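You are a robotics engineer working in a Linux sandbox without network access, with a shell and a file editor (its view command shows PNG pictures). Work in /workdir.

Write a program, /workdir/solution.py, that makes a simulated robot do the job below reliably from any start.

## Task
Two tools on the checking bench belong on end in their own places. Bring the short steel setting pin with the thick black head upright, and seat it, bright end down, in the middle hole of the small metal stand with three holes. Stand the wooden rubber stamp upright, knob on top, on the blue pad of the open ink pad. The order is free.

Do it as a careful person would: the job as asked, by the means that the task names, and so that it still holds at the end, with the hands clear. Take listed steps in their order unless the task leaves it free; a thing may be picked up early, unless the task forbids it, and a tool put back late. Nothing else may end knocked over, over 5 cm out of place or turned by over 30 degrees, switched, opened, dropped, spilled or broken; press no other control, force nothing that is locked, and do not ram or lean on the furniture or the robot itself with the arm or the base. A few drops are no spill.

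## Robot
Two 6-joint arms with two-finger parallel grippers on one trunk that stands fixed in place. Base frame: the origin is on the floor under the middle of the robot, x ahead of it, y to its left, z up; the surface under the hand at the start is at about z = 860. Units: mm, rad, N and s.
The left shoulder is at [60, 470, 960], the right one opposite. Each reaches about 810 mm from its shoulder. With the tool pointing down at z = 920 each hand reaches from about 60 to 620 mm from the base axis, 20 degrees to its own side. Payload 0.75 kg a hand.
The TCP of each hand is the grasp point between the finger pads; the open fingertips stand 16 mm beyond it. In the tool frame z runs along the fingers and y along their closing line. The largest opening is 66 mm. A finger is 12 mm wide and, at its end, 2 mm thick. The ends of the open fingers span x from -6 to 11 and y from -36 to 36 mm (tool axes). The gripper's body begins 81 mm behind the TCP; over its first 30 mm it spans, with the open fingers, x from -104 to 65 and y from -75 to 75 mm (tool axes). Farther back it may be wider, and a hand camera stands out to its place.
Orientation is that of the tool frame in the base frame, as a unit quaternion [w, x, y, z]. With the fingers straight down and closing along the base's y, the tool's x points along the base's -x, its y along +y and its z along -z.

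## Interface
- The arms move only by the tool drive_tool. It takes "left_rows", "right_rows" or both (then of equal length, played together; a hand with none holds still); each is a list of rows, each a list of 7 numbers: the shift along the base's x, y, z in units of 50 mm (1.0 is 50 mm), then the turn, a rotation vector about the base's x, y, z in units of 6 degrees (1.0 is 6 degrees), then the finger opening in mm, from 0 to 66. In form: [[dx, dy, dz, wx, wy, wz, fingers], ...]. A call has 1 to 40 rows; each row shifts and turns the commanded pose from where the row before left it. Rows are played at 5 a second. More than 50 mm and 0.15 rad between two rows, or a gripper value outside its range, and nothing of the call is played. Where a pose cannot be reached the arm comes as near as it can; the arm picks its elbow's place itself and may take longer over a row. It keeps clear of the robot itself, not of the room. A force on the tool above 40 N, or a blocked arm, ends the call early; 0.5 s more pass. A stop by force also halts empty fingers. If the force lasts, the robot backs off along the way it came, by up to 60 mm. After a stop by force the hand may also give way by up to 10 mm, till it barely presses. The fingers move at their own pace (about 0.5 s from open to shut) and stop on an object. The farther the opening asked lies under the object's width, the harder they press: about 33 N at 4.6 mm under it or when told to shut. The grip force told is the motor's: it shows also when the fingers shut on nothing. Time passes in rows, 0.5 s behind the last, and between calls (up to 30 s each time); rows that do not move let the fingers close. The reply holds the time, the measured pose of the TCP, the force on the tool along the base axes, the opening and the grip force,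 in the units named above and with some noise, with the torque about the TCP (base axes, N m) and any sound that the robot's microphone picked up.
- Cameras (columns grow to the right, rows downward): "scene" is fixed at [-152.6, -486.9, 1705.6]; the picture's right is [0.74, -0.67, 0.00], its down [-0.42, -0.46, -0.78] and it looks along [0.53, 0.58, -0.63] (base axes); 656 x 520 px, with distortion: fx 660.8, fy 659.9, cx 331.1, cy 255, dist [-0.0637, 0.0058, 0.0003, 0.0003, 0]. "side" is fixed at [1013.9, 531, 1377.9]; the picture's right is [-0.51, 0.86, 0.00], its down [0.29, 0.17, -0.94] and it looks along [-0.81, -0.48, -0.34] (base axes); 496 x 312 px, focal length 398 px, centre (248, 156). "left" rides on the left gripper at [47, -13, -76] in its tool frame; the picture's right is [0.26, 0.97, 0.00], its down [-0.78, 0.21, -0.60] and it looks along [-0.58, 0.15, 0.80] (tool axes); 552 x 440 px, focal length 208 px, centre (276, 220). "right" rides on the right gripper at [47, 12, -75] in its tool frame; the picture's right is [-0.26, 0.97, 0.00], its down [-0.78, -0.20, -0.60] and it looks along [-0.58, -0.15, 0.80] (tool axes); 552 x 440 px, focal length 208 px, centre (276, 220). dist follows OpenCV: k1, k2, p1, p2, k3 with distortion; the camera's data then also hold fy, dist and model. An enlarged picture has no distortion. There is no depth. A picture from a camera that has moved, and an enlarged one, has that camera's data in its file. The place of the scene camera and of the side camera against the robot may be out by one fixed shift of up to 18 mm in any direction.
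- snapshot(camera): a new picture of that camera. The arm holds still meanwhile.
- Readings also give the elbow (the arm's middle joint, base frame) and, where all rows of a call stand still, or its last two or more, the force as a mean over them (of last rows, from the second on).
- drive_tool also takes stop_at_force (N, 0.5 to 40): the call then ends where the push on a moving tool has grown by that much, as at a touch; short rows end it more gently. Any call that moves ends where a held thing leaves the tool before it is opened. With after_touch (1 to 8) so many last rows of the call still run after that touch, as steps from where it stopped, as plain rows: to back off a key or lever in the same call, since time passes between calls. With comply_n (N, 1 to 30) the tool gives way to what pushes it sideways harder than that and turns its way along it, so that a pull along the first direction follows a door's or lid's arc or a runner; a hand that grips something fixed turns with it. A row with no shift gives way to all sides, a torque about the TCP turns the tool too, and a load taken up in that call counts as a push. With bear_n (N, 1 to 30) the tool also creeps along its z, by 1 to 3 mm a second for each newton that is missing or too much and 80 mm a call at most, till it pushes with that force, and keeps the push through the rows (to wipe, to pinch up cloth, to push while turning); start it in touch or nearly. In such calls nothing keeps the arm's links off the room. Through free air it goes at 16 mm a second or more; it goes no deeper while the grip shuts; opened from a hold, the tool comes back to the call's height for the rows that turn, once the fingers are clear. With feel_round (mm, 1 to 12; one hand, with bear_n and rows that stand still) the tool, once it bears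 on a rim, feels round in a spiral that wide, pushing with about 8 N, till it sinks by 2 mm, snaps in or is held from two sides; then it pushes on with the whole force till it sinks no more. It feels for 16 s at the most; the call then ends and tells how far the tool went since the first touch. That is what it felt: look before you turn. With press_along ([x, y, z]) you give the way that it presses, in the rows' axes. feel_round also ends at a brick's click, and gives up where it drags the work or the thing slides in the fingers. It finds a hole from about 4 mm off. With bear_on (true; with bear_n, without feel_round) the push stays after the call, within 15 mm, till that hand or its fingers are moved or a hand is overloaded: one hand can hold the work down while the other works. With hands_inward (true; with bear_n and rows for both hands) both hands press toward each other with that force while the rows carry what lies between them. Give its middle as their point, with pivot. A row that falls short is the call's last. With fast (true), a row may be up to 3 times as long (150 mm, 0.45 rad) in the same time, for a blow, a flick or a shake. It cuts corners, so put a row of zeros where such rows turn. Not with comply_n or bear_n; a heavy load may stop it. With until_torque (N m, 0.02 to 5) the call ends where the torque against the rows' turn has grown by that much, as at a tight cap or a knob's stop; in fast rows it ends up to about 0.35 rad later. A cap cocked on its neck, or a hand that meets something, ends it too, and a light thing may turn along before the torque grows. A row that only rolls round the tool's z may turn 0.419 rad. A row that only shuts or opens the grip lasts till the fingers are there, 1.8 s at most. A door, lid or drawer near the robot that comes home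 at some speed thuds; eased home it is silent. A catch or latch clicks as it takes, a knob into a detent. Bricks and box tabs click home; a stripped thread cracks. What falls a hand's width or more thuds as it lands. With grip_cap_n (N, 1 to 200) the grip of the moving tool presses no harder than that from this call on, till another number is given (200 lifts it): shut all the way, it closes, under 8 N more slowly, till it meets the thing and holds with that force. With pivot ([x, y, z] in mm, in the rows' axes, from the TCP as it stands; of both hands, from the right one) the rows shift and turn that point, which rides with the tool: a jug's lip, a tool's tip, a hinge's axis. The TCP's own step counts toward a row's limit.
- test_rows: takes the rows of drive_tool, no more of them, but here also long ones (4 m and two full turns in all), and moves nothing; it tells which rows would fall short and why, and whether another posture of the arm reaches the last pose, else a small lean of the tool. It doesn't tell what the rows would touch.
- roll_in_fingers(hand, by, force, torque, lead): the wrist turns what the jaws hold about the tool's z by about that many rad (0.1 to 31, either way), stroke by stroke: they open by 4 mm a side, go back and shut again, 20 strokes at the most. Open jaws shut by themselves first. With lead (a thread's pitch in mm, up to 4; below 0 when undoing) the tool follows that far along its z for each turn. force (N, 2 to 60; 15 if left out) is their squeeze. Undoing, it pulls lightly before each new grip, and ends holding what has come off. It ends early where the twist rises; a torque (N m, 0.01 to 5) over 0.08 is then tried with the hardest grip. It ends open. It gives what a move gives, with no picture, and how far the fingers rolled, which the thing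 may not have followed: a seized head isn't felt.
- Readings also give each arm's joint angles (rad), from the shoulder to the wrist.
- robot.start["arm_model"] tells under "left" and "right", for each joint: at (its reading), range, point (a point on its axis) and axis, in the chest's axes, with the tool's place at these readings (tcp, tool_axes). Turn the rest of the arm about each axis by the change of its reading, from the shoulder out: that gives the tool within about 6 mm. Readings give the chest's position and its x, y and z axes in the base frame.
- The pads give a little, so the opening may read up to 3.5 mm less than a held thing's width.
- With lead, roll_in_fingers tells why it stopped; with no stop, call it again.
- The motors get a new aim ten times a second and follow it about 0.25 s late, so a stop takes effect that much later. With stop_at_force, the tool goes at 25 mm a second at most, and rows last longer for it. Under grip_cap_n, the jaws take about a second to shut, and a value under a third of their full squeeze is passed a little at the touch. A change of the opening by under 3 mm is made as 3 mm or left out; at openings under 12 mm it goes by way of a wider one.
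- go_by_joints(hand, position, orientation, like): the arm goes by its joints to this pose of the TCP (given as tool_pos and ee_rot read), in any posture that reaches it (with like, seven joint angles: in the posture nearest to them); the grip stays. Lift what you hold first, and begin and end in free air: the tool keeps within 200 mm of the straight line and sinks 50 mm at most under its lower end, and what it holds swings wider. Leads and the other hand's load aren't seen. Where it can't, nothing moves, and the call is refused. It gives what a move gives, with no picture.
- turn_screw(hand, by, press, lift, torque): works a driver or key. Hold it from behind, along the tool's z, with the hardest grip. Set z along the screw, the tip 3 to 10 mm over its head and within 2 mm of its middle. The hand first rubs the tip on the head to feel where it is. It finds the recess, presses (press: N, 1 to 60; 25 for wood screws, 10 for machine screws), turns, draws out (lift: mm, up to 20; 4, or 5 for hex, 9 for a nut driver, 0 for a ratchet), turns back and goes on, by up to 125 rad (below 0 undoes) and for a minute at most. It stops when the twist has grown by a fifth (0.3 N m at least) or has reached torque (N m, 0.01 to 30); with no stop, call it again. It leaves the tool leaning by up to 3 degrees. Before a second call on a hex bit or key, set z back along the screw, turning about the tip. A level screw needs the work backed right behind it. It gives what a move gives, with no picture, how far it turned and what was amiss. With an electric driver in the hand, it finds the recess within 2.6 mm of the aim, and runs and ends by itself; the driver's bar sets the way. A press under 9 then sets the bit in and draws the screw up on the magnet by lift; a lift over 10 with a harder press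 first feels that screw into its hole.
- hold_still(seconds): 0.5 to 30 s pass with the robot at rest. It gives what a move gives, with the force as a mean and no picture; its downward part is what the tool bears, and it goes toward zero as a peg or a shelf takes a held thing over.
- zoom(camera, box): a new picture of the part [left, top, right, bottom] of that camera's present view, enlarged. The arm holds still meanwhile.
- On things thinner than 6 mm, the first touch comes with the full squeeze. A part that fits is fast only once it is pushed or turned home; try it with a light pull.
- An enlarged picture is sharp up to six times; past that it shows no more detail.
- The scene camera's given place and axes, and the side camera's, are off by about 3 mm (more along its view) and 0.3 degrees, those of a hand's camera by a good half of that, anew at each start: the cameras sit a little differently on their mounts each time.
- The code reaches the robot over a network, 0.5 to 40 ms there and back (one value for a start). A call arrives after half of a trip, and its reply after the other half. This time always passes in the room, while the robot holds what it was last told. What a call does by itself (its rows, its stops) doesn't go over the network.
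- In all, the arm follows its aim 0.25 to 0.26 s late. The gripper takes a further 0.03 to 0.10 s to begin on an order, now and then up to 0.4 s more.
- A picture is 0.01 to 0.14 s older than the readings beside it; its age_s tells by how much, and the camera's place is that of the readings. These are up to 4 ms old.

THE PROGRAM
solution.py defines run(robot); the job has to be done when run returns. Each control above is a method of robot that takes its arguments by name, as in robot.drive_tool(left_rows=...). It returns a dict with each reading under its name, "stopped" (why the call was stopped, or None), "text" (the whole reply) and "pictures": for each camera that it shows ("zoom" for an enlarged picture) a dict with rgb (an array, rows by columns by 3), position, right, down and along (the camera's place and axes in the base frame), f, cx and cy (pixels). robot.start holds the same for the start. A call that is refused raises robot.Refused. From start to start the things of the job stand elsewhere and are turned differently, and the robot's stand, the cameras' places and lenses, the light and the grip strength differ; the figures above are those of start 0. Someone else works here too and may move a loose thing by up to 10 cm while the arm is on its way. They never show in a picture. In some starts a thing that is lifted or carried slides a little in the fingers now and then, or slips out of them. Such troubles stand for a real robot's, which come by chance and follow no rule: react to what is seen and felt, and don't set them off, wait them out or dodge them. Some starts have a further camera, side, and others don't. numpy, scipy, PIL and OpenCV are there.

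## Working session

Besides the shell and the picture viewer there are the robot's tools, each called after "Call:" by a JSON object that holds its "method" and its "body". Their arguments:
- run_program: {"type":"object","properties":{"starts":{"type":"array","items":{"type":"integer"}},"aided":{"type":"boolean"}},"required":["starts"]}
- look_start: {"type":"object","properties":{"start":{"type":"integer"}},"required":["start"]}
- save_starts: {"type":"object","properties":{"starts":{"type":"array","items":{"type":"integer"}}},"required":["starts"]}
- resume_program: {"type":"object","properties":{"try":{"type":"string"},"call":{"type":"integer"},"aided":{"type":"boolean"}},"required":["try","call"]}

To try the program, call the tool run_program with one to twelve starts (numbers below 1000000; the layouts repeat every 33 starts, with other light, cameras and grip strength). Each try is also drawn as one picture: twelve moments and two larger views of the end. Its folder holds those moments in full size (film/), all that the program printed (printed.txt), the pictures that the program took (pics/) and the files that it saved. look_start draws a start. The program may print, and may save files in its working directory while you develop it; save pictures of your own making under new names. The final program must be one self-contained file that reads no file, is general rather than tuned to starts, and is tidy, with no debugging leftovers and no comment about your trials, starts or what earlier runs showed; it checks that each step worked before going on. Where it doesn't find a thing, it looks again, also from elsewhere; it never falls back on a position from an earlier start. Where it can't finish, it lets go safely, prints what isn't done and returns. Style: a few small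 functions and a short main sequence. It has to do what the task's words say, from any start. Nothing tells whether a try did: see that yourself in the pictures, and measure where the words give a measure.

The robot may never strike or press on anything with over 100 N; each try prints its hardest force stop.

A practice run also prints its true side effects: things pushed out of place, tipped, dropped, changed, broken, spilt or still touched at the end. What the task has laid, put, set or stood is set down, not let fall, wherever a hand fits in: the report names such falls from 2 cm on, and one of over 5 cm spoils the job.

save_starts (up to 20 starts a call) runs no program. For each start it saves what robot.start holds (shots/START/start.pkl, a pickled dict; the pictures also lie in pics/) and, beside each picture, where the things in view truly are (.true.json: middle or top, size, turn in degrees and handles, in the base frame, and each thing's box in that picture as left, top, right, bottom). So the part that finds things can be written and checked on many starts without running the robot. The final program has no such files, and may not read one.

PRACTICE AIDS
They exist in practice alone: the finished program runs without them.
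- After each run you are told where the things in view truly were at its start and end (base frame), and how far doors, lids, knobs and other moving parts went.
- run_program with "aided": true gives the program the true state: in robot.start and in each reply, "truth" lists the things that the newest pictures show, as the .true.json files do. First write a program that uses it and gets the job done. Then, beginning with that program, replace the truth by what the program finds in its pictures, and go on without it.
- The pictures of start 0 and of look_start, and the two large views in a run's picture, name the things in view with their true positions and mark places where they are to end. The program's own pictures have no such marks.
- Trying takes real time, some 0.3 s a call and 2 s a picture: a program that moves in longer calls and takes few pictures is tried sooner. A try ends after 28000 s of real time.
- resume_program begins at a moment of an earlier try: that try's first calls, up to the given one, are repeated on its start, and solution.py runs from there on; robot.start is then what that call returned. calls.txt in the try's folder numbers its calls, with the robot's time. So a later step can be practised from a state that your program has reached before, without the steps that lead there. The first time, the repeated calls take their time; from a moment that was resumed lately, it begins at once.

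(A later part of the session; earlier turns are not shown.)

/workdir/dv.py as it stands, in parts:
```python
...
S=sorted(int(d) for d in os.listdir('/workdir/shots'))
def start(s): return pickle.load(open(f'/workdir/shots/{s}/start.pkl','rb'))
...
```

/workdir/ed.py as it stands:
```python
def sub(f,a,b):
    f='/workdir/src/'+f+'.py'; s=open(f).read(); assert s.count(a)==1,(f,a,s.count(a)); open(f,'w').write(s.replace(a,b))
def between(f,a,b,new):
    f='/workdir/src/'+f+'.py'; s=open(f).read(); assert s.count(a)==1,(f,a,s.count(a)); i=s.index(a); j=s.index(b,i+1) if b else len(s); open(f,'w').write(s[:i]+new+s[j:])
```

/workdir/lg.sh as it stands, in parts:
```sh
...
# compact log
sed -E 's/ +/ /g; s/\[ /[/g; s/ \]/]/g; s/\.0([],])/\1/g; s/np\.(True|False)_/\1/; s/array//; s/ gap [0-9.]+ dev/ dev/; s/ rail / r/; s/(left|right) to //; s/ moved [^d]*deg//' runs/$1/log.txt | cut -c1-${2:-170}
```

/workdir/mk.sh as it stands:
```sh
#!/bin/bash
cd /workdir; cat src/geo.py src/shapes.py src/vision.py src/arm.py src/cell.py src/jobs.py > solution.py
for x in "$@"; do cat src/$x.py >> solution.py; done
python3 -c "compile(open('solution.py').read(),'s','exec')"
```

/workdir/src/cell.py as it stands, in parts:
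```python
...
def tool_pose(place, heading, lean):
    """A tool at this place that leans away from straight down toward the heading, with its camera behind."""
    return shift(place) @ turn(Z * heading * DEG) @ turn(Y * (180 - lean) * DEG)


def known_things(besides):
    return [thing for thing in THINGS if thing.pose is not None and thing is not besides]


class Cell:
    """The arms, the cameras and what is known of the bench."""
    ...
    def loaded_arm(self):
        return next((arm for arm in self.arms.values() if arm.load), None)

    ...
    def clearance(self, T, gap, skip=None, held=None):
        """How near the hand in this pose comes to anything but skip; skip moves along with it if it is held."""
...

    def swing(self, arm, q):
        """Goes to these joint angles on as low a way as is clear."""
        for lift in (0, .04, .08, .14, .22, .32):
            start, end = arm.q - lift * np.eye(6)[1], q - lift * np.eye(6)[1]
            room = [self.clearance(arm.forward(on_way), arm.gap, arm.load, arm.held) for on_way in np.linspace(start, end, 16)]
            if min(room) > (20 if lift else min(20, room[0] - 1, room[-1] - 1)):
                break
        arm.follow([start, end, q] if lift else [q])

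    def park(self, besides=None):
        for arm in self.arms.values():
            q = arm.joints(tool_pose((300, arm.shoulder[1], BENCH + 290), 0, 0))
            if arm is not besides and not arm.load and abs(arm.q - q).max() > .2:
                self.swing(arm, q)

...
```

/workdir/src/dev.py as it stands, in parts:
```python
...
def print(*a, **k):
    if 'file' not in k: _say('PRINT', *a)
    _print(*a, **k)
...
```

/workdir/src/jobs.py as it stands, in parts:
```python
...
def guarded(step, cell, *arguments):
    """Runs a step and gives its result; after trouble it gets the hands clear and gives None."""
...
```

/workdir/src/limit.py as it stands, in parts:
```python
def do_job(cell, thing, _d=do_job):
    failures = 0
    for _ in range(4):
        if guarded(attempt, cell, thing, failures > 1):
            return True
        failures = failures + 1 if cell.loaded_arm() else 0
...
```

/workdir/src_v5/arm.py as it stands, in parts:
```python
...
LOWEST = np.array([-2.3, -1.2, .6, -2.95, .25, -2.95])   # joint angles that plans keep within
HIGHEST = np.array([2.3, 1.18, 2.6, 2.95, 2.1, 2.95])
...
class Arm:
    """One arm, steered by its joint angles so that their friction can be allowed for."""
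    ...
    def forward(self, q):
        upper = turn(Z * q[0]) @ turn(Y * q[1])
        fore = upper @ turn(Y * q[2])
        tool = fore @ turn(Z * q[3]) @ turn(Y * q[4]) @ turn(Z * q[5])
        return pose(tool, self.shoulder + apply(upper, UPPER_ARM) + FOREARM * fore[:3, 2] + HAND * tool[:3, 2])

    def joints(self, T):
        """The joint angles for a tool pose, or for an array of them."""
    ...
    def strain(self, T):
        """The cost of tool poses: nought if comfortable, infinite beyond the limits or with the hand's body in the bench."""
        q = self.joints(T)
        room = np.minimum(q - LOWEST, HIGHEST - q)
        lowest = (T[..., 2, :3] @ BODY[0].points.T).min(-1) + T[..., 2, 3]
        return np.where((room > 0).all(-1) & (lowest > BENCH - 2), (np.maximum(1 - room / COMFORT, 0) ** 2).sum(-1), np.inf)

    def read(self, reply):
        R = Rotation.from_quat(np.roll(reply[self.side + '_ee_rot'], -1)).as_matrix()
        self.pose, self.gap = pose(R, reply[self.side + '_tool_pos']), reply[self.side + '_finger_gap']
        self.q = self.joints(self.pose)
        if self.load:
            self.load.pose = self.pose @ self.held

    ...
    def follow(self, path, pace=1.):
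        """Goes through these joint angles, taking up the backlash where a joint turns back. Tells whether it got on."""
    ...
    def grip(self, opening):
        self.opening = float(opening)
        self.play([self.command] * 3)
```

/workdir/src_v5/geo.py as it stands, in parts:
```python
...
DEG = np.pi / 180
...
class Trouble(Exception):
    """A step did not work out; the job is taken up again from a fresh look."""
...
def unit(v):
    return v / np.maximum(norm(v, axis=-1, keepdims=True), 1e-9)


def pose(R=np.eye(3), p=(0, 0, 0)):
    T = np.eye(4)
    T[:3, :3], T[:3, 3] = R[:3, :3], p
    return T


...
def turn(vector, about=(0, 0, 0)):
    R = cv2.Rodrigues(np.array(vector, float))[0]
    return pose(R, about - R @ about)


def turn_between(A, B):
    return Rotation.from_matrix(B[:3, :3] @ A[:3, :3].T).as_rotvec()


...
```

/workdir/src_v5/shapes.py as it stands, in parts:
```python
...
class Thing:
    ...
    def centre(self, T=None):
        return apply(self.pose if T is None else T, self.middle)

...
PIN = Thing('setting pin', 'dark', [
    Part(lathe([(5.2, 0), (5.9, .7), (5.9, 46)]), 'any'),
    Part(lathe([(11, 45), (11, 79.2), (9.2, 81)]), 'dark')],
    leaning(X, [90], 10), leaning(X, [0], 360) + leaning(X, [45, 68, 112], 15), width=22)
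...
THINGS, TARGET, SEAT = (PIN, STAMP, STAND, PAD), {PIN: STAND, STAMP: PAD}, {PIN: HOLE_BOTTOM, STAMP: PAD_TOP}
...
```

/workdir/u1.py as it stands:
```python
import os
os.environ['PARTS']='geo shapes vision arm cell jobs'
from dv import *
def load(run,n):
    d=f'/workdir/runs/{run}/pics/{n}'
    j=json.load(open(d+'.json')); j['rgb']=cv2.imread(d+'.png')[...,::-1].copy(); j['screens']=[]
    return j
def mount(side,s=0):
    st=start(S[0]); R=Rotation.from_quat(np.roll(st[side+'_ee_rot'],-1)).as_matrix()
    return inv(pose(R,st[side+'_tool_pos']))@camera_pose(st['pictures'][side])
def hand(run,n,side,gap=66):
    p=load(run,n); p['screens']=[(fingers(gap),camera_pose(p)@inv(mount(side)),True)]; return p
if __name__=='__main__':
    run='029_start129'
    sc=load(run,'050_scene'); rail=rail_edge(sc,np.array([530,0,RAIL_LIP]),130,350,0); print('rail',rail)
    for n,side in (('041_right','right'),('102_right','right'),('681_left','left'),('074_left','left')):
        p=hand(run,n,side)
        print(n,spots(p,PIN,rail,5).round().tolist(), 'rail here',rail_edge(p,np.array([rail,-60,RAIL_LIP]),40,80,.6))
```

Call:
{"method": "resume_program", "body": {"try": "029_start129", "call": 29}}

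```text
start 129: the program ran to its end; ended at 39 s after 1 calls; force stops 0; side effects: none; picture: runs/032_start129/film.png
truly, at the start (base frame, mm): setting pin middle [484.0, -69.0, 871.0], turned -89.0 degrees; middle pin stand hole top [430.0, -220.0, 872.0], turned -90.0 degrees; rubber stamp middle [485.0, 77.0, 895.0], turned -72.0 degrees; ink pad top [522.0, 168.0, 874.0], turned -167.0 degrees; pin stand middle [430.0, -220.0, 879.0], turned -90.0 degrees; left bench drawer middle [398.0, 397.0, 741.0], slid to 0.0 (shut 0.0, open 360.0)
truly, at the end (base frame, mm): setting pin middle [526.0, -62.0, 871.0], turned -132.0 degrees; middle pin stand hole top [430.0, -220.0, 872.0], turned -90.0 degrees; rubber stamp middle [485.0, 77.0, 895.0], turned -72.0 degrees; ink pad top [522.0, 168.0, 874.0], turned -167.0 degrees; pin stand middle [430.0, -220.0, 879.0], turned -90.0 degrees; spare flat rail middle [562.0, 100.0, 895.0], turned -90.0 degrees; ink pad middle [530.0, 133.0, 868.0], turned -167.0 degrees; spare box rail middle [685.0, 100.0, 924.0], turned -90.0 degrees; left bench drawer middle [398.0, 397.0, 741.0], slid to 0.0 (shut 0.0, open 360.0)
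truly, parts that move: left bench drawer slides from 0 (shut) to 360 (open) mm: 0 at the start, 0 to 0 on the way, 0 at the end
tcp [441.5, -94.0, 956.7] z [ 0.65  0.   -0.76] y [-0.49 -0.77 -0.42] slope -25.0 downhill heading 58.0
```

Call:
{"method": "resume_program", "body": {"try": "028_start108", "call": 30}}

```text
start 108: the program ran to its end; ended at 41 s after 1 calls; force stops 0; side effects: none; picture: runs/033_start108/film.png
truly, at the start (base frame, mm): setting pin middle [534.0, -69.0, 871.0], turned -89.0 degrees; middle pin stand hole top [480.0, -220.0, 872.0], turned -90.0 degrees; rubber stamp middle [524.0, 51.0, 899.0], turned 171.0 degrees; ink pad top [526.0, 133.0, 874.0], turned 75.0 degrees; pin stand middle [480.0, -220.0, 879.0], turned -90.0 degrees; left bench drawer middle [448.0, 397.0, 741.0], slid to 0.0 (shut 0.0, open 360.0)
truly, at the end (base frame, mm): setting pin middle [619.0, -134.0, 871.0], turned -161.0 degrees; middle pin stand hole top [480.0, -220.0, 872.0], turned -90.0 degrees; rubber stamp middle [524.0, 51.0, 899.0], turned 171.0 degrees; ink pad top [526.0, 133.0, 874.0], turned 75.0 degrees; pin stand middle [480.0, -220.0, 879.0], turned -90.0 degrees; middle bench drawer middle [448.0, -120.0, 741.0], slid to 0.0 (shut 0.0, open 360.0); spare flat rail middle [612.0, 100.0, 895.0], turned -90.0 degrees; ink pad middle [491.0, 142.0, 868.0], turned 75.0 degrees; spare box rail middle [735.0, 100.0, 924.0], turned -90.0 degrees; left bench drawer middle [448.0, 397.0, 741.0], slid to 0.0 (shut 0.0, open 360.0)
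truly, parts that move: left bench drawer slides from 0 (shut) to 360 (open) mm: 0 at the start, 0 to 0 on the way, 0 at the end; middle bench drawer slides from 0 (shut) to 360 (open) mm: 0 at the start, 0 to 0 on the way, 0 at the end
tcp [476.7, -135.6, 961.0] z [ 0.69 -0.08 -0.72] y [-0.72 -0.07 -0.69] slope -44.0 downhill heading 6.0
```

```bash
cd /workdir && cp src_a.bak/cell.py src/cell.py && python3 - <<'E'
from ed import *
sub('arm','''    def read(self, reply):''','''    def way(self, start, end):
        """Joint angles from start to end. With a load the fingers stay level, as a slope would send it rolling if it slipped."""
        direct = np.linspace(start, end, 16)
        poses = np.array([self.forward(q) for q in direct])
        slopes = np.arcsin(poses[:, 2, 1])
        excess = slopes - np.linspace(slopes[0], slopes[-1], 16)
        level = self.joints(np.array([turn(unit(np.cross(Z, T[:3, 1])) * a, T[:3, 3]) @ T for T, a in zip(poses, excess)]))
        return level if self.load and abs(np.diff(level, axis=0)).max() < .6 else direct

    def read(self, reply):''')
E
export OMP_NUM_THREADS=1; cat > u5.py <<'E'
from u1 import *
import glob
class R: start=start(S[0])
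c=Cell(R)
for f in sorted(glob.glob('runs/02[2-5]*/plays.pkl')):
    for side,q0,c0,cm,q1,load in pickle.load(open(f,'rb')):
        if load and abs(q1-q0).max()>.5:
            a=c.arms[side]; a.load=PIN
            w=a.way(q0,q1); d=np.linspace(q0,q1,16)
            sl=lambda W:np.array([np.arcsin(a.forward(q)[2,1])/DEG for q in W])
            room=np.minimum(w-LOWEST,HIGHEST-w).min(0)
            print(f[5:17],side[0],'direct %3.0f level %3.0f ends %3.0f %3.0f'%(abs(sl(d)).max(),abs(sl(w)).max(),sl(d)[0],sl(d)[-1]),'step %.2f %.2f'%(abs(np.diff(d,axis=0)).max(),abs(np.diff(w,axis=0)).max()),'room %.2f j%d'%(room.min(),room.argmin()),'len',abs(np.diff(w,axis=0)).sum(0).round(1))
E
python3 u5.py | awk 'NR%3==0 || /room -/ || /room 0.0/' | head -50
```

```text
022_start63/ l direct  10 level   6 ends  -6   0 step 0.08 0.11 room 0.36 j2 len [0.5 0.3 0.5 0.9 0.6 1.2]
022_start66/ l direct  12 level   2 ends   2   0 step 0.08 0.11 room 0.30 j2 len [0.6 0.3 0.5 0.7 0.6 1.2]
022_start68/ l direct  11 level   3 ends  -3   1 step 0.08 0.11 room 0.33 j4 len [0.4 0.3 0.5 0.7 0.6 1.1]
022_start69/ l direct   1 level   1 ends  -1  -0 step 0.08 0.08 room 0.47 j5 len [0.1 0.6 0.7 0.  0.1 1.3]
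022_start72/ l direct   1 level   1 ends   0  -1 step 0.04 0.04 room 0.62 j4 len [0.3 0.3 0.3 0.1 0.1 0.5]
022_start74/ l direct   1 level   1 ends   0  -1 step 0.05 0.05 room 0.61 j2 len [0.5 0.6 0.7 0.  0.1 0.2]
022_start76/ l direct   2 level   2 ends   1   2 step 0.09 0.09 room 0.53 j2 len [0.2 0.6 0.7 0.  0.1 1.3]
022_start77/ l direct   2 level   2 ends  -0   2 step 0.03 0.03 room 0.60 j4 len [0.2 0.4 0.5 0.  0.2 0.2]
022_start79/ l direct   1 level   1 ends   1   0 step 0.05 0.05 room 0.30 j5 len [0.7 0.3 0.3 0.  0.1 0.2]
023_start81/ r direct  46 level  46 ends  -0  -1 step 0.25 0.25 room 0.48 j2 len [0.1 0.3 0.4 0.6 0.1 3.8]
023_start82/ r direct  43 level   2 ends   0   2 step 0.25 0.54 room -0.40 j2 len [0.6 1.3 2.5 1.8 2.7 3.7]
023_start83/ r direct  46 level  46 ends   0  -1 step 0.26 0.26 room 0.43 j2 len [0.  0.4 0.5 0.7 0.1 3.9]
023_start84/ r direct  49 level  49 ends  -0  -0 step 0.24 0.24 room 0.56 j1 len [0.1 0.5 0.7 0.7 0.2 3.7]
023_start84/ l direct  11 level   4 ends  -4   1 step 0.08 0.11 room 0.57 j2 len [0.7 0.2 0.4 0.9 0.5 1.2]
023_start85/ l direct  10 level   1 ends   0  -1 step 0.07 0.10 room 0.42 j4 len [0.5 0.1 0.4 0.7 0.6 1. ]
023_start86/ l direct   4 level   4 ends   4   1 step 0.06 0.06 room 0.32 j2 len [0.4 0.5 0.6 0.  0.2 0.9]
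023_start88/ l direct   2 level   2 ends   1   2 step 0.06 0.06 room 0.65 j4 len [0.5 0.1 0.1 0.  0.  0.9]
023_start89/ l direct   2 level   2 ends  -1   2 step 0.07 0.07 room 0.58 j4 len [0.4 0.2 0.1 0.  0.  1.1]
023_start91/ l direct   3 level   3 ends   3  -0 step 0.06 0.06 room 0.61 j5 len [0.6 0.4 0.5 0.  0.1 0.8]
023_start93/ r direct  46 level  46 ends  -0   1 step 0.25 0.25 room 0.58 j1 len [0.1 0.4 0.5 0.5 0.1 3.7]
023_start94/ r direct  47 level  47 ends   0  -1 step 0.26 0.26 room 0.60 j2 len [0.  0.4 0.5 0.7 0.1 3.8]
024_start81/ r direct  48 level  48 ends   0  -1 step 0.26 0.26 room 0.43 j2 len [0.  0.3 0.5 0.9 0.1 3.9]
024_start81/ l direct   1 level   1 ends   0   1 step 0.04 0.04 room 0.49 j2 len [0.  0.4 0.6 0.  0.2 0.2]
024_start83/ r direct  41 level  41 ends  -0   1 step 0.32 0.32 room 0.27 j4 len [0.2 0.1 0.2 1.1 0.4 4.7]
024_start83/ l direct   1 level   1 ends  -0  -1 step 0.04 0.04 room 0.68 j4 len [0.3 0.  0.1 0.  0.  0.5]
024_start84/ l direct   3 level   3 ends  -2  -3 step 0.10 0.10 room 0.71 j2 len [0.3 0.3 0.4 0.  0.  1.5]
024_start91/ l direct   8 level   1 ends   1  -0 step 0.07 0.08 room 0.54 j4 len [0.4 0.2 0.3 1.  0.4 0.7]
024_start92/ l direct  17 level   4 ends  -3  -4 step 0.08 0.12 room 0.35 j2 len [0.1 0.4 0.8 0.7 0.7 1.3]
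024_start94/ r direct  47 level  47 ends   0  -1 step 0.26 0.26 room 0.39 j2 len [0.  0.5 0.8 0.7 0.  3.9]
024_start94/ l direct   1 level   1 ends  -1  -0 step 0.03 0.03 room 0.55 j2 len [0.4 0.  0.  0.  0.  0.5]
025_start101 l direct   3 level   3 ends  -2  -3 step 0.04 0.04 room 0.66 j2 len [0.5 0.6 0.7 0.  0.1 0.4]
025_start83/ l direct   4 level   4 ends  -1  -4 step 0.11 0.11 room 0.69 j2 len [0.3 0.4 0.4 0.  0.1 1.6]
025_start91/ l direct  24 level   2 ends  -1   2 step 0.10 0.18 room 0.45 j2 len [0.8 0.5 0.8 1.4 1.1 1.2]
025_start96/ r direct   1 level   1 ends  -1   0 step 0.04 0.04 room 0.52 j2 len [0.1 0.1 0.2 0.6 0.2 0.4]
025_start96/ l direct   1 level   1 ends  -1   0 step 0.04 0.04 room 0.68 j2 len [0.4 0.1 0.  0.  0.  0.5]
025_start98/ l direct  11 level   3 ends   0   3 step 0.07 0.09 room 0.39 j4 len [0.4 0.1 0.5 0.6 0.6 1. ]
025_start99/ r direct  43 level  43 ends   0   3 step 0.26 0.26 room 0.45 j2 len [0.2 0.4 0.6 0.6 0.1 3.9]
```

```bash
cd /workdir && cp src_a.bak/arm.py src/arm.py && python3 - <<'E'
from ed import *
between('cell',"    def swing(self, arm, q):","    def park(",'''    def swing(self, arm, q):
        """Goes to these joint angles on as low a way as is clear."""
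        for lift in (0, .04, .08, .14, .22, .32):
            stops = level_way(arm, q) - lift * np.eye(6)[1]
            way = np.linspace(stops[:-1], stops[1:], 16, axis=1).reshape(-1, 6)
            room = [self.clearance(arm.forward(on_way), arm.gap, arm.load, arm.held) for on_way in way]
            if min(room) > (20 if lift else min(20, room[0] - 1, room[-1] - 1)):
                break
        arm.follow([*stops, q] if lift else stops[1:])

''')
sub('cell','''def known_things(besides):''','''def level_way(arm, q):
    """The stops on the way to these joint angles.

    The pin is turned round with the hand upright, since sloping fingers would send it rolling if it slipped.
    """
    A, halfway, B = (arm.forward(on_way) for on_way in np.linspace(arm.q, q, 3))
    if arm.load is PIN and abs(halfway[2, 1]) > max(abs(A[2, 1]), abs(B[2, 1])) + .2:
        upright = np.array([tool_pose(.8 * T[:3, 3] + .2 * other[:3, 3], np.arctan2(-T[0, 1], T[1, 1]) / DEG, 0)
                            for T, other in ((A, B), (B, A))])
        if np.isfinite(arm.strain(upright)).all() and abs(arm.joints(upright) - (arm.q, q)).max() < 2:
            return np.array([arm.q, *arm.joints(upright), q])
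    return np.array([arm.q, q])


def known_things(besides):''')
E
export OMP_NUM_THREADS=1; cat > u5.py <<'E'
from u1 import *
import glob
class R: start=start(S[0])
c=Cell(R)
for f in sorted(glob.glob('runs/02[1-5]*/plays.pkl')):
    for side,q0,c0,cm,q1,load in pickle.load(open(f,'rb')):
        if load and abs(q1-q0).max()>.5 and (side=='right'):
            a=c.arms[side]; a.load=PIN; a.q=q0
            st=level_way(a,q1); w=np.linspace(st[:-1],st[1:],16,axis=1).reshape(-1,6); d=np.linspace(q0,q1,16)
            sl=lambda W:np.array([np.arcsin(a.forward(q)[2,1])/DEG for q in W])
            room=np.minimum(w-LOWEST,HIGHEST-w).min(0); z=np.array([a.forward(q)[2,3] for q in w])
            print(f[5:17],len(st),'direct %3.0f level %3.0f'%(abs(sl(d)).max(),abs(sl(w)).max()),'room %.2f j%d'%(room.min(),room.argmin()),'z',z[0].round(),z.min().round(),z.max().round(),'len',abs(np.diff(w,axis=0)).sum(0).round(1),'q5',st[:,5].round(1))
E
python3 u5.py | awk 'NR%2==0 || $2==2'
```

```text
021_start23/ 4 direct  39 level   4 room 0.43 j2 z 921.0 919.0 1000.0 len [0.6 0.7 1.3 1.5 0.9 4.6] q5 [-1.8 -2.4  1.   1.7]
021_start30/ 2 direct   2 level   2 room 0.47 j2 z 999.0 988.0 999.0 len [0.1 0.  0.2 0.6 0.3 0.3] q5 [1.7 2. ]
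021_start59/ 4 direct  37 level   4 room 0.42 j5 z 922.0 922.0 1000.0 len [0.5 0.7 1.2 1.3 1.  4.5] q5 [-2.1 -2.5  0.9  1.5]
021_start59/ 2 direct   3 level   3 room 0.59 j2 z 1000.0 986.0 1000.0 len [0.1 0.1 0.1 0.5 0.1 0.3] q5 [1.5 1.9]
022_start63/ 4 direct  38 level   4 room 0.44 j2 z 924.0 923.0 1001.0 len [0.6 0.7 1.2 1.5 0.9 4.5] q5 [-1.8 -2.3  1.   1.7]
022_start63/ 2 direct   2 level   2 room 0.51 j2 z 1001.0 989.0 1001.0 len [0.1 0.  0.2 0.5 0.3 0.2] q5 [1.7 1.9]
022_start66/ 4 direct  36 level   4 room 0.58 j5 z 917.0 917.0 1000.0 len [0.6 0.7 1.1 1.3 0.7 4.5] q5 [-1.9 -2.4  1.   1.7]
022_start69/ 4 direct  38 level   4 room 0.18 j2 z 920.0 920.0 1000.0 len [0.5 0.9 1.6 1.4 1.2 4.5] q5 [-2.  -2.5  0.9  1.5]
022_start74/ 4 direct  36 level   4 room 0.36 j2 z 920.0 920.0 1001.0 len [0.5 0.7 1.3 1.3 1.  4.4] q5 [-2.  -2.4  0.9  1.5]
022_start77/ 4 direct  39 level   5 room 0.46 j2 z 924.0 923.0 1004.0 len [0.5 0.9 1.4 1.5 1.1 4.4] q5 [-1.9 -2.4  0.7  1.5]
022_start80/ 4 direct  37 level   4 room 0.51 j2 z 920.0 919.0 1001.0 len [0.5 0.8 1.2 1.4 0.9 4.3] q5 [-1.9 -2.3  0.8  1.5]
023_start82/ 2 direct  43 level  43 room 0.46 j1 z 909.0 909.0 988.0 len [0.  0.4 0.6 0.6 0.1 3.7] q5 [-2.   1.8]
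023_start84/ 4 direct  49 level   9 room 0.17 j2 z 921.0 919.0 994.0 len [0.6 0.8 1.7 1.9 1.3 4.6] q5 [-1.8 -2.3  0.7  1.8]
023_start84/ 2 direct   1 level   1 room 0.61 j4 z 992.0 992.0 999.0 len [0.1 0.1 0.1 0.5 0.1 0.4] q5 [1.8 1.4]
023_start84/ 2 direct   0 level   0 room 0.59 j4 z 999.0 986.0 999.0 len [0.1 0.1 0.1 0.5 0.1 0.4] q5 [1.4 1.8]
023_start86/ 4 direct  49 level  11 room 0.38 j2 z 915.0 914.0 984.0 len [0.7 0.7 1.5 2.  1.1 5. ] q5 [-1.9 -2.5  0.8  2. ]
023_start88/ 2 direct  43 level  43 room 0.40 j2 z 904.0 904.0 990.0 len [0.  0.4 0.7 0.6 0.1 3.7] q5 [-2.   1.7]
023_start89/ 4 direct  47 level   9 room 0.31 j2 z 906.0 905.0 992.0 len [0.6 0.9 1.7 1.9 1.4 4.8] q5 [-1.9 -2.5  0.7  1.7]
023_start92/ 4 direct  45 level   8 room 0.46 j5 z 902.0 902.0 990.0 len [0.7 0.6 1.1 1.8 1.2 4.8] q5 [-1.8 -2.5  0.8  1.6]
023_start94/ 4 direct  47 level  10 room 0.47 j2 z 912.0 912.0 986.0 len [0.7 0.6 1.3 1.9 0.9 4.8] q5 [-1.9 -2.4  0.9  1.9]
024_start83/ 4 direct  45 level  10 room 0.47 j5 z 910.0 909.0 977.0 len [0.7 0.5 1.1 1.8 0.7 5.1] q5 [-1.9 -2.5  1.   2.1]
024_start83/ 2 direct  46 level  46 room 0.41 j4 z 983.0 917.0 983.0 len [0.4 0.2 0.2 0.5 0.3 4.2] q5 [ 1.9 -2.3]
024_start83/ 2 direct  41 level  41 room 0.27 j4 z 906.0 904.0 971.0 len [0.2 0.1 0.2 1.1 0.4 4.7] q5 [-2.7  2.1]
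024_start91/ 4 direct  46 level   9 room 0.49 j2 z 910.0 909.0 978.0 len [0.5 0.7 1.3 1.9 1.1 4.5] q5 [-1.8 -2.3  0.6  1.8]
024_start94/ 4 direct  47 level  11 room 0.39 j2 z 913.0 912.0 980.0 len [0.7 0.7 1.4 1.9 1.  4.9] q5 [-1.9 -2.4  0.8  2. ]
025_start83/ 4 direct  45 level   9 room 0.48 j2 z 910.0 909.0 975.0 len [0.8 0.5 1.1 1.8 0.7 5.1] q5 [-1.9 -2.5  1.   2. ]
025_start96/ 4 direct  50 level  12 room 0.42 j2 z 918.0 918.0 989.0 len [0.5 0.7 1.5 2.  1.1 4.8] q5 [-1.9 -2.3  0.7  2. ]
025_start96/ 2 direct   1 level   1 room 0.52 j2 z 984.0 984.0 1000.0 len [0.1 0.1 0.2 0.6 0.2 0.4] q5 [2.  1.6]
025_start96/ 2 direct   2 level   2 room 0.44 j2 z 997.0 983.0 997.0 len [0.  0.1 0.1 0.7 0.1 0.7] q5 [1.3 2. ]
025_start99/ 4 direct  43 level   8 room 0.45 j2 z 912.0 911.0 982.0 len [0.6 0.6 1.2 1.8 0.8 4.9] q5 [-1.9 -2.4  0.9  2. ]
```

```bash
cd /workdir && python3 - <<'E'
from ed import *
between('cell','def level_way(arm, q):','def known_things(besides):','')
sub('cell',"stops = level_way(arm, q) -","stops = self.level_way(arm, q) -")
sub('cell','''    def swing(self, arm, q):''','''    def level_way(self, arm, q):
        """The stops on the way to these joint angles.

        The pin is turned round over the open bench with the hand upright: sloping fingers would send it rolling if it slipped.
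        """
        A, halfway, B = (arm.forward(on_way) for on_way in np.linspace(arm.q, q, 3))
        if arm.load is PIN and abs(halfway[2, 1]) > max(abs(A[2, 1]), abs(B[2, 1])) + .2:
            place = np.minimum((A + B)[:3, 3] / 2, (self.rail - 130, np.inf, np.inf))
            upright = np.array([tool_pose(place, np.arctan2(-T[0, 1], T[1, 1]) / DEG, 0) for T in (A, B)])
            if np.isfinite(arm.strain(upright)).all() and abs(arm.joints(upright) - (arm.q, q)).max() < 2:
                return np.array([arm.q, *arm.joints(upright), q])
        return np.array([arm.q, q])

    def swing(self, arm, q):''')
E
export OMP_NUM_THREADS=1; sed -i 's/st=level_way(a,q1)/c.rail=564 if a.forward(q1)[0,3]>455 else 514; st=c.level_way(a,q1)/' u5.py; python3 u5.py | awk '$4>10' | awk 'NR%3==0 || $2==2 || $6>12'
```

```text
021_start30/ 4 direct  37 level   3 room 0.61 j5 z 924.0 924.0 999.0 len [0.5 0.5 0.7 1.4 0.7 4.5] q5 [-1.9 -2.3  1.1  1.7]
022_start63/ 4 direct  38 level   4 room 0.60 j5 z 924.0 924.0 1001.0 len [0.5 0.5 0.7 1.5 0.7 4.5] q5 [-1.8 -2.3  1.1  1.7]
022_start69/ 4 direct  38 level   2 room 0.51 j5 z 920.0 920.0 1000.0 len [0.2 0.5 0.5 1.4 0.9 4.4] q5 [-2.  -2.4  1.1  1.5]
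022_start76/ 4 direct  37 level   2 room 0.55 j5 z 918.0 918.0 1001.0 len [0.2 0.5 0.5 1.3 0.8 4.3] q5 [-2.  -2.4  1.1  1.5]
022_start80/ 4 direct  37 level   4 room 0.51 j2 z 920.0 920.0 1001.0 len [0.5 0.6 0.8 1.4 0.9 4.3] q5 [-1.9 -2.4  0.8  1.5]
023_start83/ 4 direct  46 level   8 room 0.43 j2 z 910.0 910.0 984.0 len [0.4 0.4 0.7 1.9 0.8 5. ] q5 [-1.9 -2.5  0.9  2. ]
023_start86/ 4 direct  49 level   9 room 0.48 j5 z 915.0 915.0 984.0 len [0.4 0.4 0.7 2.  0.8 5. ] q5 [-1.9 -2.5  1.   2. ]
023_start91/ 4 direct  46 level   6 room 0.51 j2 z 908.0 908.0 984.0 len [0.4 0.5 0.7 1.9 0.9 4.7] q5 [-1.8 -2.3  0.9  1.8]
023_start94/ 4 direct  47 level   8 room 0.55 j5 z 912.0 912.0 986.0 len [0.4 0.4 0.6 1.9 0.7 4.8] q5 [-1.9 -2.4  1.   1.9]
024_start83/ 2 direct  46 level  46 room 0.41 j4 z 983.0 917.0 983.0 len [0.4 0.2 0.2 0.5 0.3 4.2] q5 [ 1.9 -2.3]
024_start83/ 2 direct  41 level  41 room 0.27 j4 z 906.0 904.0 971.0 len [0.2 0.1 0.2 1.1 0.4 4.7] q5 [-2.7  2.1]
024_start91/ 4 direct  46 level   8 room 0.49 j4 z 910.0 910.0 978.0 len [0.4 0.4 0.9 1.9 1.  4.5] q5 [-1.8 -2.3  0.7  1.8]
025_start101 4 direct  46 level   8 room 0.55 j4 z 910.0 910.0 978.0 len [0.4 0.4 0.8 1.9 1.  4.7] q5 [-1.9 -2.4  0.8  1.9]
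025_start96/ 4 direct  50 level  12 room 0.50 j2 z 918.0 918.0 989.0 len [0.5 0.4 1.1 2.  1.  4.8] q5 [-1.9 -2.3  0.7  2. ]
```

```bash
cd /workdir && python3 - <<'E'
from ed import *
between('jobs','def do_job(cell, thing):','    for _ in range(3):\n        if cell.loaded_arm():','''def do_job(cell, thing):
    """Keeps at it till the thing is in its place or stays out of sight, with a new grasp if the same one has failed twice."""
    failures = misses = 0
    for _ in range(8):
        if guarded(attempt, cell, thing, failures > 1):
            return True
        failures = failures + 1 if cell.loaded_arm() else 0
        misses = misses + 1 if thing.pose is None else 0
        if misses == 2:
            break
''')
E
./mk.sh dev; diff <(cat src_a.bak/{geo,shapes,vision,arm,cell,jobs}.py) <(cat src/{geo,shapes,vision,arm,cell,jobs}.py) | grep -c '^[<>]'
```

```text
27
```

Call:
{"method": "run_program", "body": {"starts": [45,108,129], "aided": true}}

```text
start 45: the program ran to its end; ended at 188 s after 121 calls; force stops 0; side effects: none; picture: runs/034_start45/film.png
truly, at the start (base frame, mm): setting pin middle [484.0, -119.0, 871.0], turned -89.0 degrees; middle pin stand hole top [430.0, -270.0, 872.0], turned -90.0 degrees; rubber stamp middle [480.0, 19.0, 893.0], turned -91.0 degrees; ink pad top [332.0, 78.0, 874.0], turned -104.0 degrees; pin stand middle [430.0, -270.0, 879.0], turned -90.0 degrees; left bench drawer middle [398.0, 347.0, 741.0], slid to 0.0 (shut 0.0, open 360.0)
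truly, at the end (base frame, mm): setting pin middle [432.0, -268.0, 912.0], turned 65.0 degrees; middle pin stand hole top [431.0, -269.0, 872.0], turned -90.0 degrees; rubber stamp middle [333.0, 80.0, 913.0], turned 78.0 degrees; ink pad top [332.0, 78.0, 874.0], turned -104.0 degrees; pin stand middle [431.0, -269.0, 879.0], turned -90.0 degrees; left battery catch middle [650.0, -609.0, 1077.0], turned to 0.0 degrees (shut 0.0, open 50.0); battery pack middle [650.0, -640.0, 1096.0], turned -90.0 degrees; right battery catch middle [650.0, -672.0, 1077.0], turned to 0.0 degrees (shut 0.0, open 50.0); left bench drawer middle [398.0, 347.0, 741.0], slid to 0.0 (shut 0.0, open 360.0)
truly, parts that move: left bench drawer slides from 0 (shut) to 360 (open) mm: 0 at the start, 0 to 0 on the way, 0 at the end; middle bench drawer slides from 0 (shut) to 360 (open) mm: 0 at the start, 0 to 0 on the way, 0 at the end; scanner switch slides from 0 (shut) to 16 (open) mm: 0 at the start, 0 to 0 on the way, 0 at the end; left battery catch turns from 0 (shut) to 50 (open) degrees: 0 at the start, 0 to 0 on the way, 0 at the end; right battery catch turns from 0 (shut) to 50 (open) degrees: 0 at the start, 0 to 0 on the way, 0 at the end

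start 108: the program ran to its end; ended at 155 s after 94 calls; force stops 0; side effects: none; picture: runs/034_start108/film.png
truly, at the start (base frame, mm): setting pin middle [534.0, -69.0, 871.0], turned -89.0 degrees; middle pin stand hole top [480.0, -220.0, 872.0], turned -90.0 degrees; rubber stamp middle [524.0, 51.0, 899.0], turned 171.0 degrees; ink pad top [526.0, 133.0, 874.0], turned 75.0 degrees; pin stand middle [480.0, -220.0, 879.0], turned -90.0 degrees; left bench drawer middle [448.0, 397.0, 741.0], slid to 0.0 (shut 0.0, open 360.0)
truly, at the end (base frame, mm): setting pin middle [484.0, -219.0, 912.0], turned 67.0 degrees; middle pin stand hole top [483.0, -219.0, 872.0], turned -90.0 degrees; rubber stamp middle [525.0, 132.0, 913.0], turned -105.0 degrees; ink pad top [526.0, 133.0, 874.0], turned 75.0 degrees; left battery catch middle [700.0, -559.0, 1077.0], turned to 0.0 degrees (shut 0.0, open 50.0); battery pack middle [700.0, -590.0, 1096.0], turned -90.0 degrees; pin stand middle [483.0, -219.0, 879.0], turned -90.0 degrees; right battery catch middle [700.0, -622.0, 1077.0], turned to 0.0 degrees (shut 0.0, open 50.0)
truly, parts that move: left bench drawer slides from 0 (shut) to 360 (open) mm: 0 at the start, 0 to 0 on the way, 0 at the end; middle bench drawer slides from 0 (shut) to 360 (open) mm: 0 at the start, 0 to 0 on the way, 0 at the end; scanner switch slides from 0 (shut) to 16 (open) mm: 0 at the start, 0 to 0 on the way, 0 at the end; left battery catch turns from 0 (shut) to 50 (open) degrees: 0 at the start, 0 to 0 on the way, 0 at the end; right battery catch turns from 0 (shut) to 50 (open) degrees: 0 at the start, 0 to 0 on the way, 0 at the end

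start 129: the program ran to its end; ended at 314 s after 207 calls; force stops 0; side effects: none; picture: runs/034_start129/film.png
truly, at the start (base frame, mm): setting pin middle [484.0, -69.0, 871.0], turned -89.0 degrees; middle pin stand hole top [430.0, -220.0, 872.0], turned -90.0 degrees; rubber stamp middle [485.0, 77.0, 895.0], turned -72.0 degrees; ink pad top [522.0, 168.0, 874.0], turned -167.0 degrees; pin stand middle [430.0, -220.0, 879.0], turned -90.0 degrees; left bench drawer middle [398.0, 397.0, 741.0], slid to 0.0 (shut 0.0, open 360.0)
truly, at the end (base frame, mm): setting pin middle [432.0, -218.0, 912.0], turned 171.0 degrees; middle pin stand hole top [431.0, -219.0, 872.0], turned -90.0 degrees; rubber stamp middle [491.0, 164.0, 913.0], turned 100.0 degrees; ink pad top [522.0, 168.0, 874.0], turned -167.0 degrees; left battery catch middle [650.0, -559.0, 1077.0], turned to 0.0 degrees (shut 0.0, open 50.0); battery pack middle [650.0, -590.0, 1096.0], turned -90.0 degrees; right battery catch middle [650.0, -622.0, 1077.0], turned to 0.0 degrees (shut 0.0, open 50.0); pin stand middle [431.0, -219.0, 879.0], turned -90.0 degrees; scanner switch middle [614.0, -582.0, 905.0], slid to 0.0 (shut 0.0, open 16.0); scanner tool head middle [649.0, -592.0, 965.0], turned -90.0 degrees
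truly, parts that move: left bench drawer slides from 0 (shut) to 360 (open) mm: 0 at the start, 0 to 0 on the way, 0 at the end; middle bench drawer slides from 0 (shut) to 360 (open) mm: 0 at the start, 0 to 0 on the way, 0 at the end; scanner switch slides from 0 (shut) to 16 (open) mm: 0 at the start, 0 to 0 on the way, 0 at the end; left battery catch turns from 0 (shut) to 50 (open) degrees: 0 at the start, 0 to 0 on the way, 0 at the end; right battery catch turns from 0 (shut) to 50 (open) degrees: 0 at the start, 0 to 0 on the way, 0 at the end
the right arm stopped short: stopped in row 6 (right hand): the held thing left the tool; the commanded pose is now the measured one
the right arm stopped short: stopped in row 6 (right hand): the held thing left the tool; the commanded pose is now the measured one
the right arm stopped short: stopped in row 1 (right hand): the held thing left the tool; the commanded pose is now the measured one
```

```bash
cd /workdir; grep -E "STOPPED|right_tool_pos|right_ee_rot|PLAN|examine g pin|HELD|swing right" runs/034_start129/log.txt | cut -c1-175 | sed -E 's/ +/ /g; s/ moved [^d]*deg//; s/ q \[.*//; s/stopped in/ /; s/: the held.*//' | head -48
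```

```text
[ 2 0.0] fit#0 examine g pin q=0.69 c=[475.8 -79.3 860.7] tilt 90 true [484.0, -69.0, 871.0] tilt 90 yaw -89.0
[ 7 8.7] swing right to [ 442.7 -77.2 1006. ] z [ 34. -0. -94.]
[ 9 8.7] fit#5 examine g pin q=0.70 c=[490.8 -63.8 871.4] tilt 91 true [484.0, -69.0, 871.0] tilt 90 yaw -89.0
[ 9 8.7] PLAN right 55 direct True
[ 10 12.6] swing right to [ 412.6 -227.6 1019.2] z [ 17. 0. -98.]
[ 14 21.6] swing right to [434.8 -63.5 920.6] z [ 59. -0. -80.]
[ 29 35.1] STOPPED   row 6 (right hand)
right_tool_pos: [434.5, -55.3, 908.3]
right_ee_rot: [-0.004, 0.947, 0.01, 0.321]
[ 33 47.7] swing right to [ 419.4 -54.9 1006. ] z [ 34. 0. -94.]
[ 35 47.7] fit#13 examine g pin q=0.72 c=[466.2 -57.7 870.9] tilt 94 true [460.0, -63.0, 871.0] tilt 90 yaw -88.0
[ 35 47.7] PLAN right 55 direct True
[ 36 51.6] swing right to [ 423.5 -218.2 1018.1] z [ 17. 0. -98.]
[ 40 61.0] swing right to [408.2 -58.4 917.5] z [ 63. 1. -78.]
[ 55 73.0] HELD True [-5.6 -1.6 6.6] axis [-81. -0. -59.] gap 21.0
[ 56 76.2] STOPPED   row 6 (right hand)
right_tool_pos: [437.5, -69.5, 956.9]
right_ee_rot: [-0.015, 0.955, -0.011, 0.297]
[ 60 88.6] swing right to [ 418.6 -67.8 1006. ] z [ 34. -0. -94.]
[ 62 88.6] fit#23 examine g pin q=0.61 c=[476.6 -43.4 871.8] tilt 93 true [469.0, -48.0, 871.0] tilt 90 yaw -90.0
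[ 63 88.6] fit#24 examine g pin q=0.69 c=[476.7 -43. 871.8] tilt 94 true [469.0, -48.0, 871.0] tilt 90 yaw -90.0
[ 63 88.6] PLAN right 55 direct True
[ 64 92.6] swing right to [ 422.9 -217.9 1018. ] z [ 17. -0. -98.]
[ 68 101.7] swing right to [418.9 -42.8 918.7] z [ 62. -0. -78.]
[ 81 112.3] HELD True [-6.9 2.7 9.5] axis [-75. 3. -67.] gap 22.0
[ 82 114.8] STOPPED   row 1 (right hand)
right_tool_pos: [437.9, -33.6, 910.9]
right_ee_rot: [-0.004, 0.947, 0.006, 0.322]
[ 86 127.0] swing right to [ 421.5 -45.4 1006. ] z [ 33. 9. -94.]
[ 88 127.0] fit#33 examine g pin q=0.70 c=[487.2 -42.3 871.6] tilt 94 true [480.0, -48.0, 871.0] tilt 90 yaw -87.0
[ 89 127.0] fit#34 examine g pin q=0.62 c=[487.2 -42.8 871.3] tilt 93 true [480.0, -48.0, 871.0] tilt 90 yaw -87.0
[ 89 127.0] PLAN right 55 direct True
[ 90 131.7] swing right to [ 422.9 -217.9 1018.1] z [ 17. -0. -98.]
[ 94 141.1] swing right to [429.4 -43.9 918.5] z [ 63. 2. -78.]
[110 154.4] HELD True [-3.2 -1.6 7.4] axis [-82. 0. -57.] gap 21.0
[112 168.3] swing right to [ 427. -216.3 976.7] z [ 84. -3. -54.]
[113 168.3] HELD True [-1.2 -1.7 12.6] axis [-81. 0. -58.] gap 21.0
[115 172.4] HELD True [-1.2 -1.7 12.6] axis [-81. 0. -58.] gap 21.0
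[117 175.1] HELD True [-1.2 -1.7 12.6] axis [-81. 0. -58.] gap 21.0
[119 177.7] HELD True [-1.3 -1.7 12.6] axis [-81. 0. -58.] gap 21.0
[121 179.7] HELD True [-1.3 -1.7 12.6] axis [-81. 0. -58.] gap 21.0
[123 181.7] HELD True [-1.3 -1.7 12.6] axis [-81. 0. -58.] gap 21.0
[131 190.2] HELD True [-1.3 -1.7 12.6] axis [-81. 0. -58.] gap 21.0
[134 198.2] swing right to [ 347.9 -205.5 1019.4] z [ 64. -0. -77.]
[136 204.1] swing right to [ 300. -470. 1150.] z [ 0. 0. -100.]
[140 209.5] PLAN left 62 direct False
[152 225.8] HELD True [-0.6 1. 6.2] axis [-89. 2. -46.] gap 29.5
[154 230.8] HELD True [-1.1 1. 5.9] axis [-89. 8. -46.] gap 29.4
```

```bash
cd /workdir && cat > src/drop.py <<'E'

_rng = np.random.default_rng(int(_time.time()))
_DROPS = list(_rng.permutation([.3, .45, .6, .75, .9]) + _rng.uniform(-.07, .07, 5))[:4]
_ARMED = []
_bring = bring_over
def bring_over(cell, arm, height):
    if arm.load is PIN and _DROPS: _ARMED[:] = [cell]
    try: return _bring(cell, arm, height)
    finally: _ARMED.clear()
_play2 = Arm.play
def _dropping(s, commands):
    if not (_ARMED and s.load and len(commands) > 25):
        return _play2(s, commands)
    f = _DROPS.pop(); k = int(f * len(commands))
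    if k > 10: _play2(s, commands[:k - 8])
    part = commands[max(k - 8, 0) if k > 10 else 0:k + 2]
    poses = [s.forward(q) for q in [s.command, *part]]
    rows = [[*map(float, (B[:3, 3] - A[:3, 3]) / 50), *map(float, turn_between(A, B) / (6 * DEG)), 0.] for A, B in zip(poses, poses[1:])]
    for r in rows[-3:]: r[6] = 28.
    s.read(s.robot.drive_tool(**{s.side + '_rows': rows})); s.command = part[-1]
    at, ax, slope = PIN.centre(), PIN.pose[:3, 2], np.arcsin(s.pose[2, 1]) / DEG
    s.robot.hold_still(seconds=2); _TRUTH.pop('setting pin', None)
    s.load = s.held = None; s.grip(66); _ARMED[0].park()
    for c in ('scene', 'side'):
        if c in s.robot.start['pictures']: s.robot.snapshot(camera=c)
    t = _TRUTH.get('setting pin'); PIN.pose = None
    print(f'DROP f={f:.2f} from {at.round()} axis {(100*ax).round()} slope {slope:.0f} rail {_ARMED[0].rail} ->', t and (np.array(t['centre']) - at).round()[:2], t and t.get('yaw'))
    raise Trouble('dropped')
Arm.play = _dropping
def _run(robot):
    cell = Cell(robot)
    guarded(Cell.search, cell, 'scene', THINGS)
    print('result', do_job(cell, PIN))
E
./mk.sh dev drop
```

```text
(no output)
```

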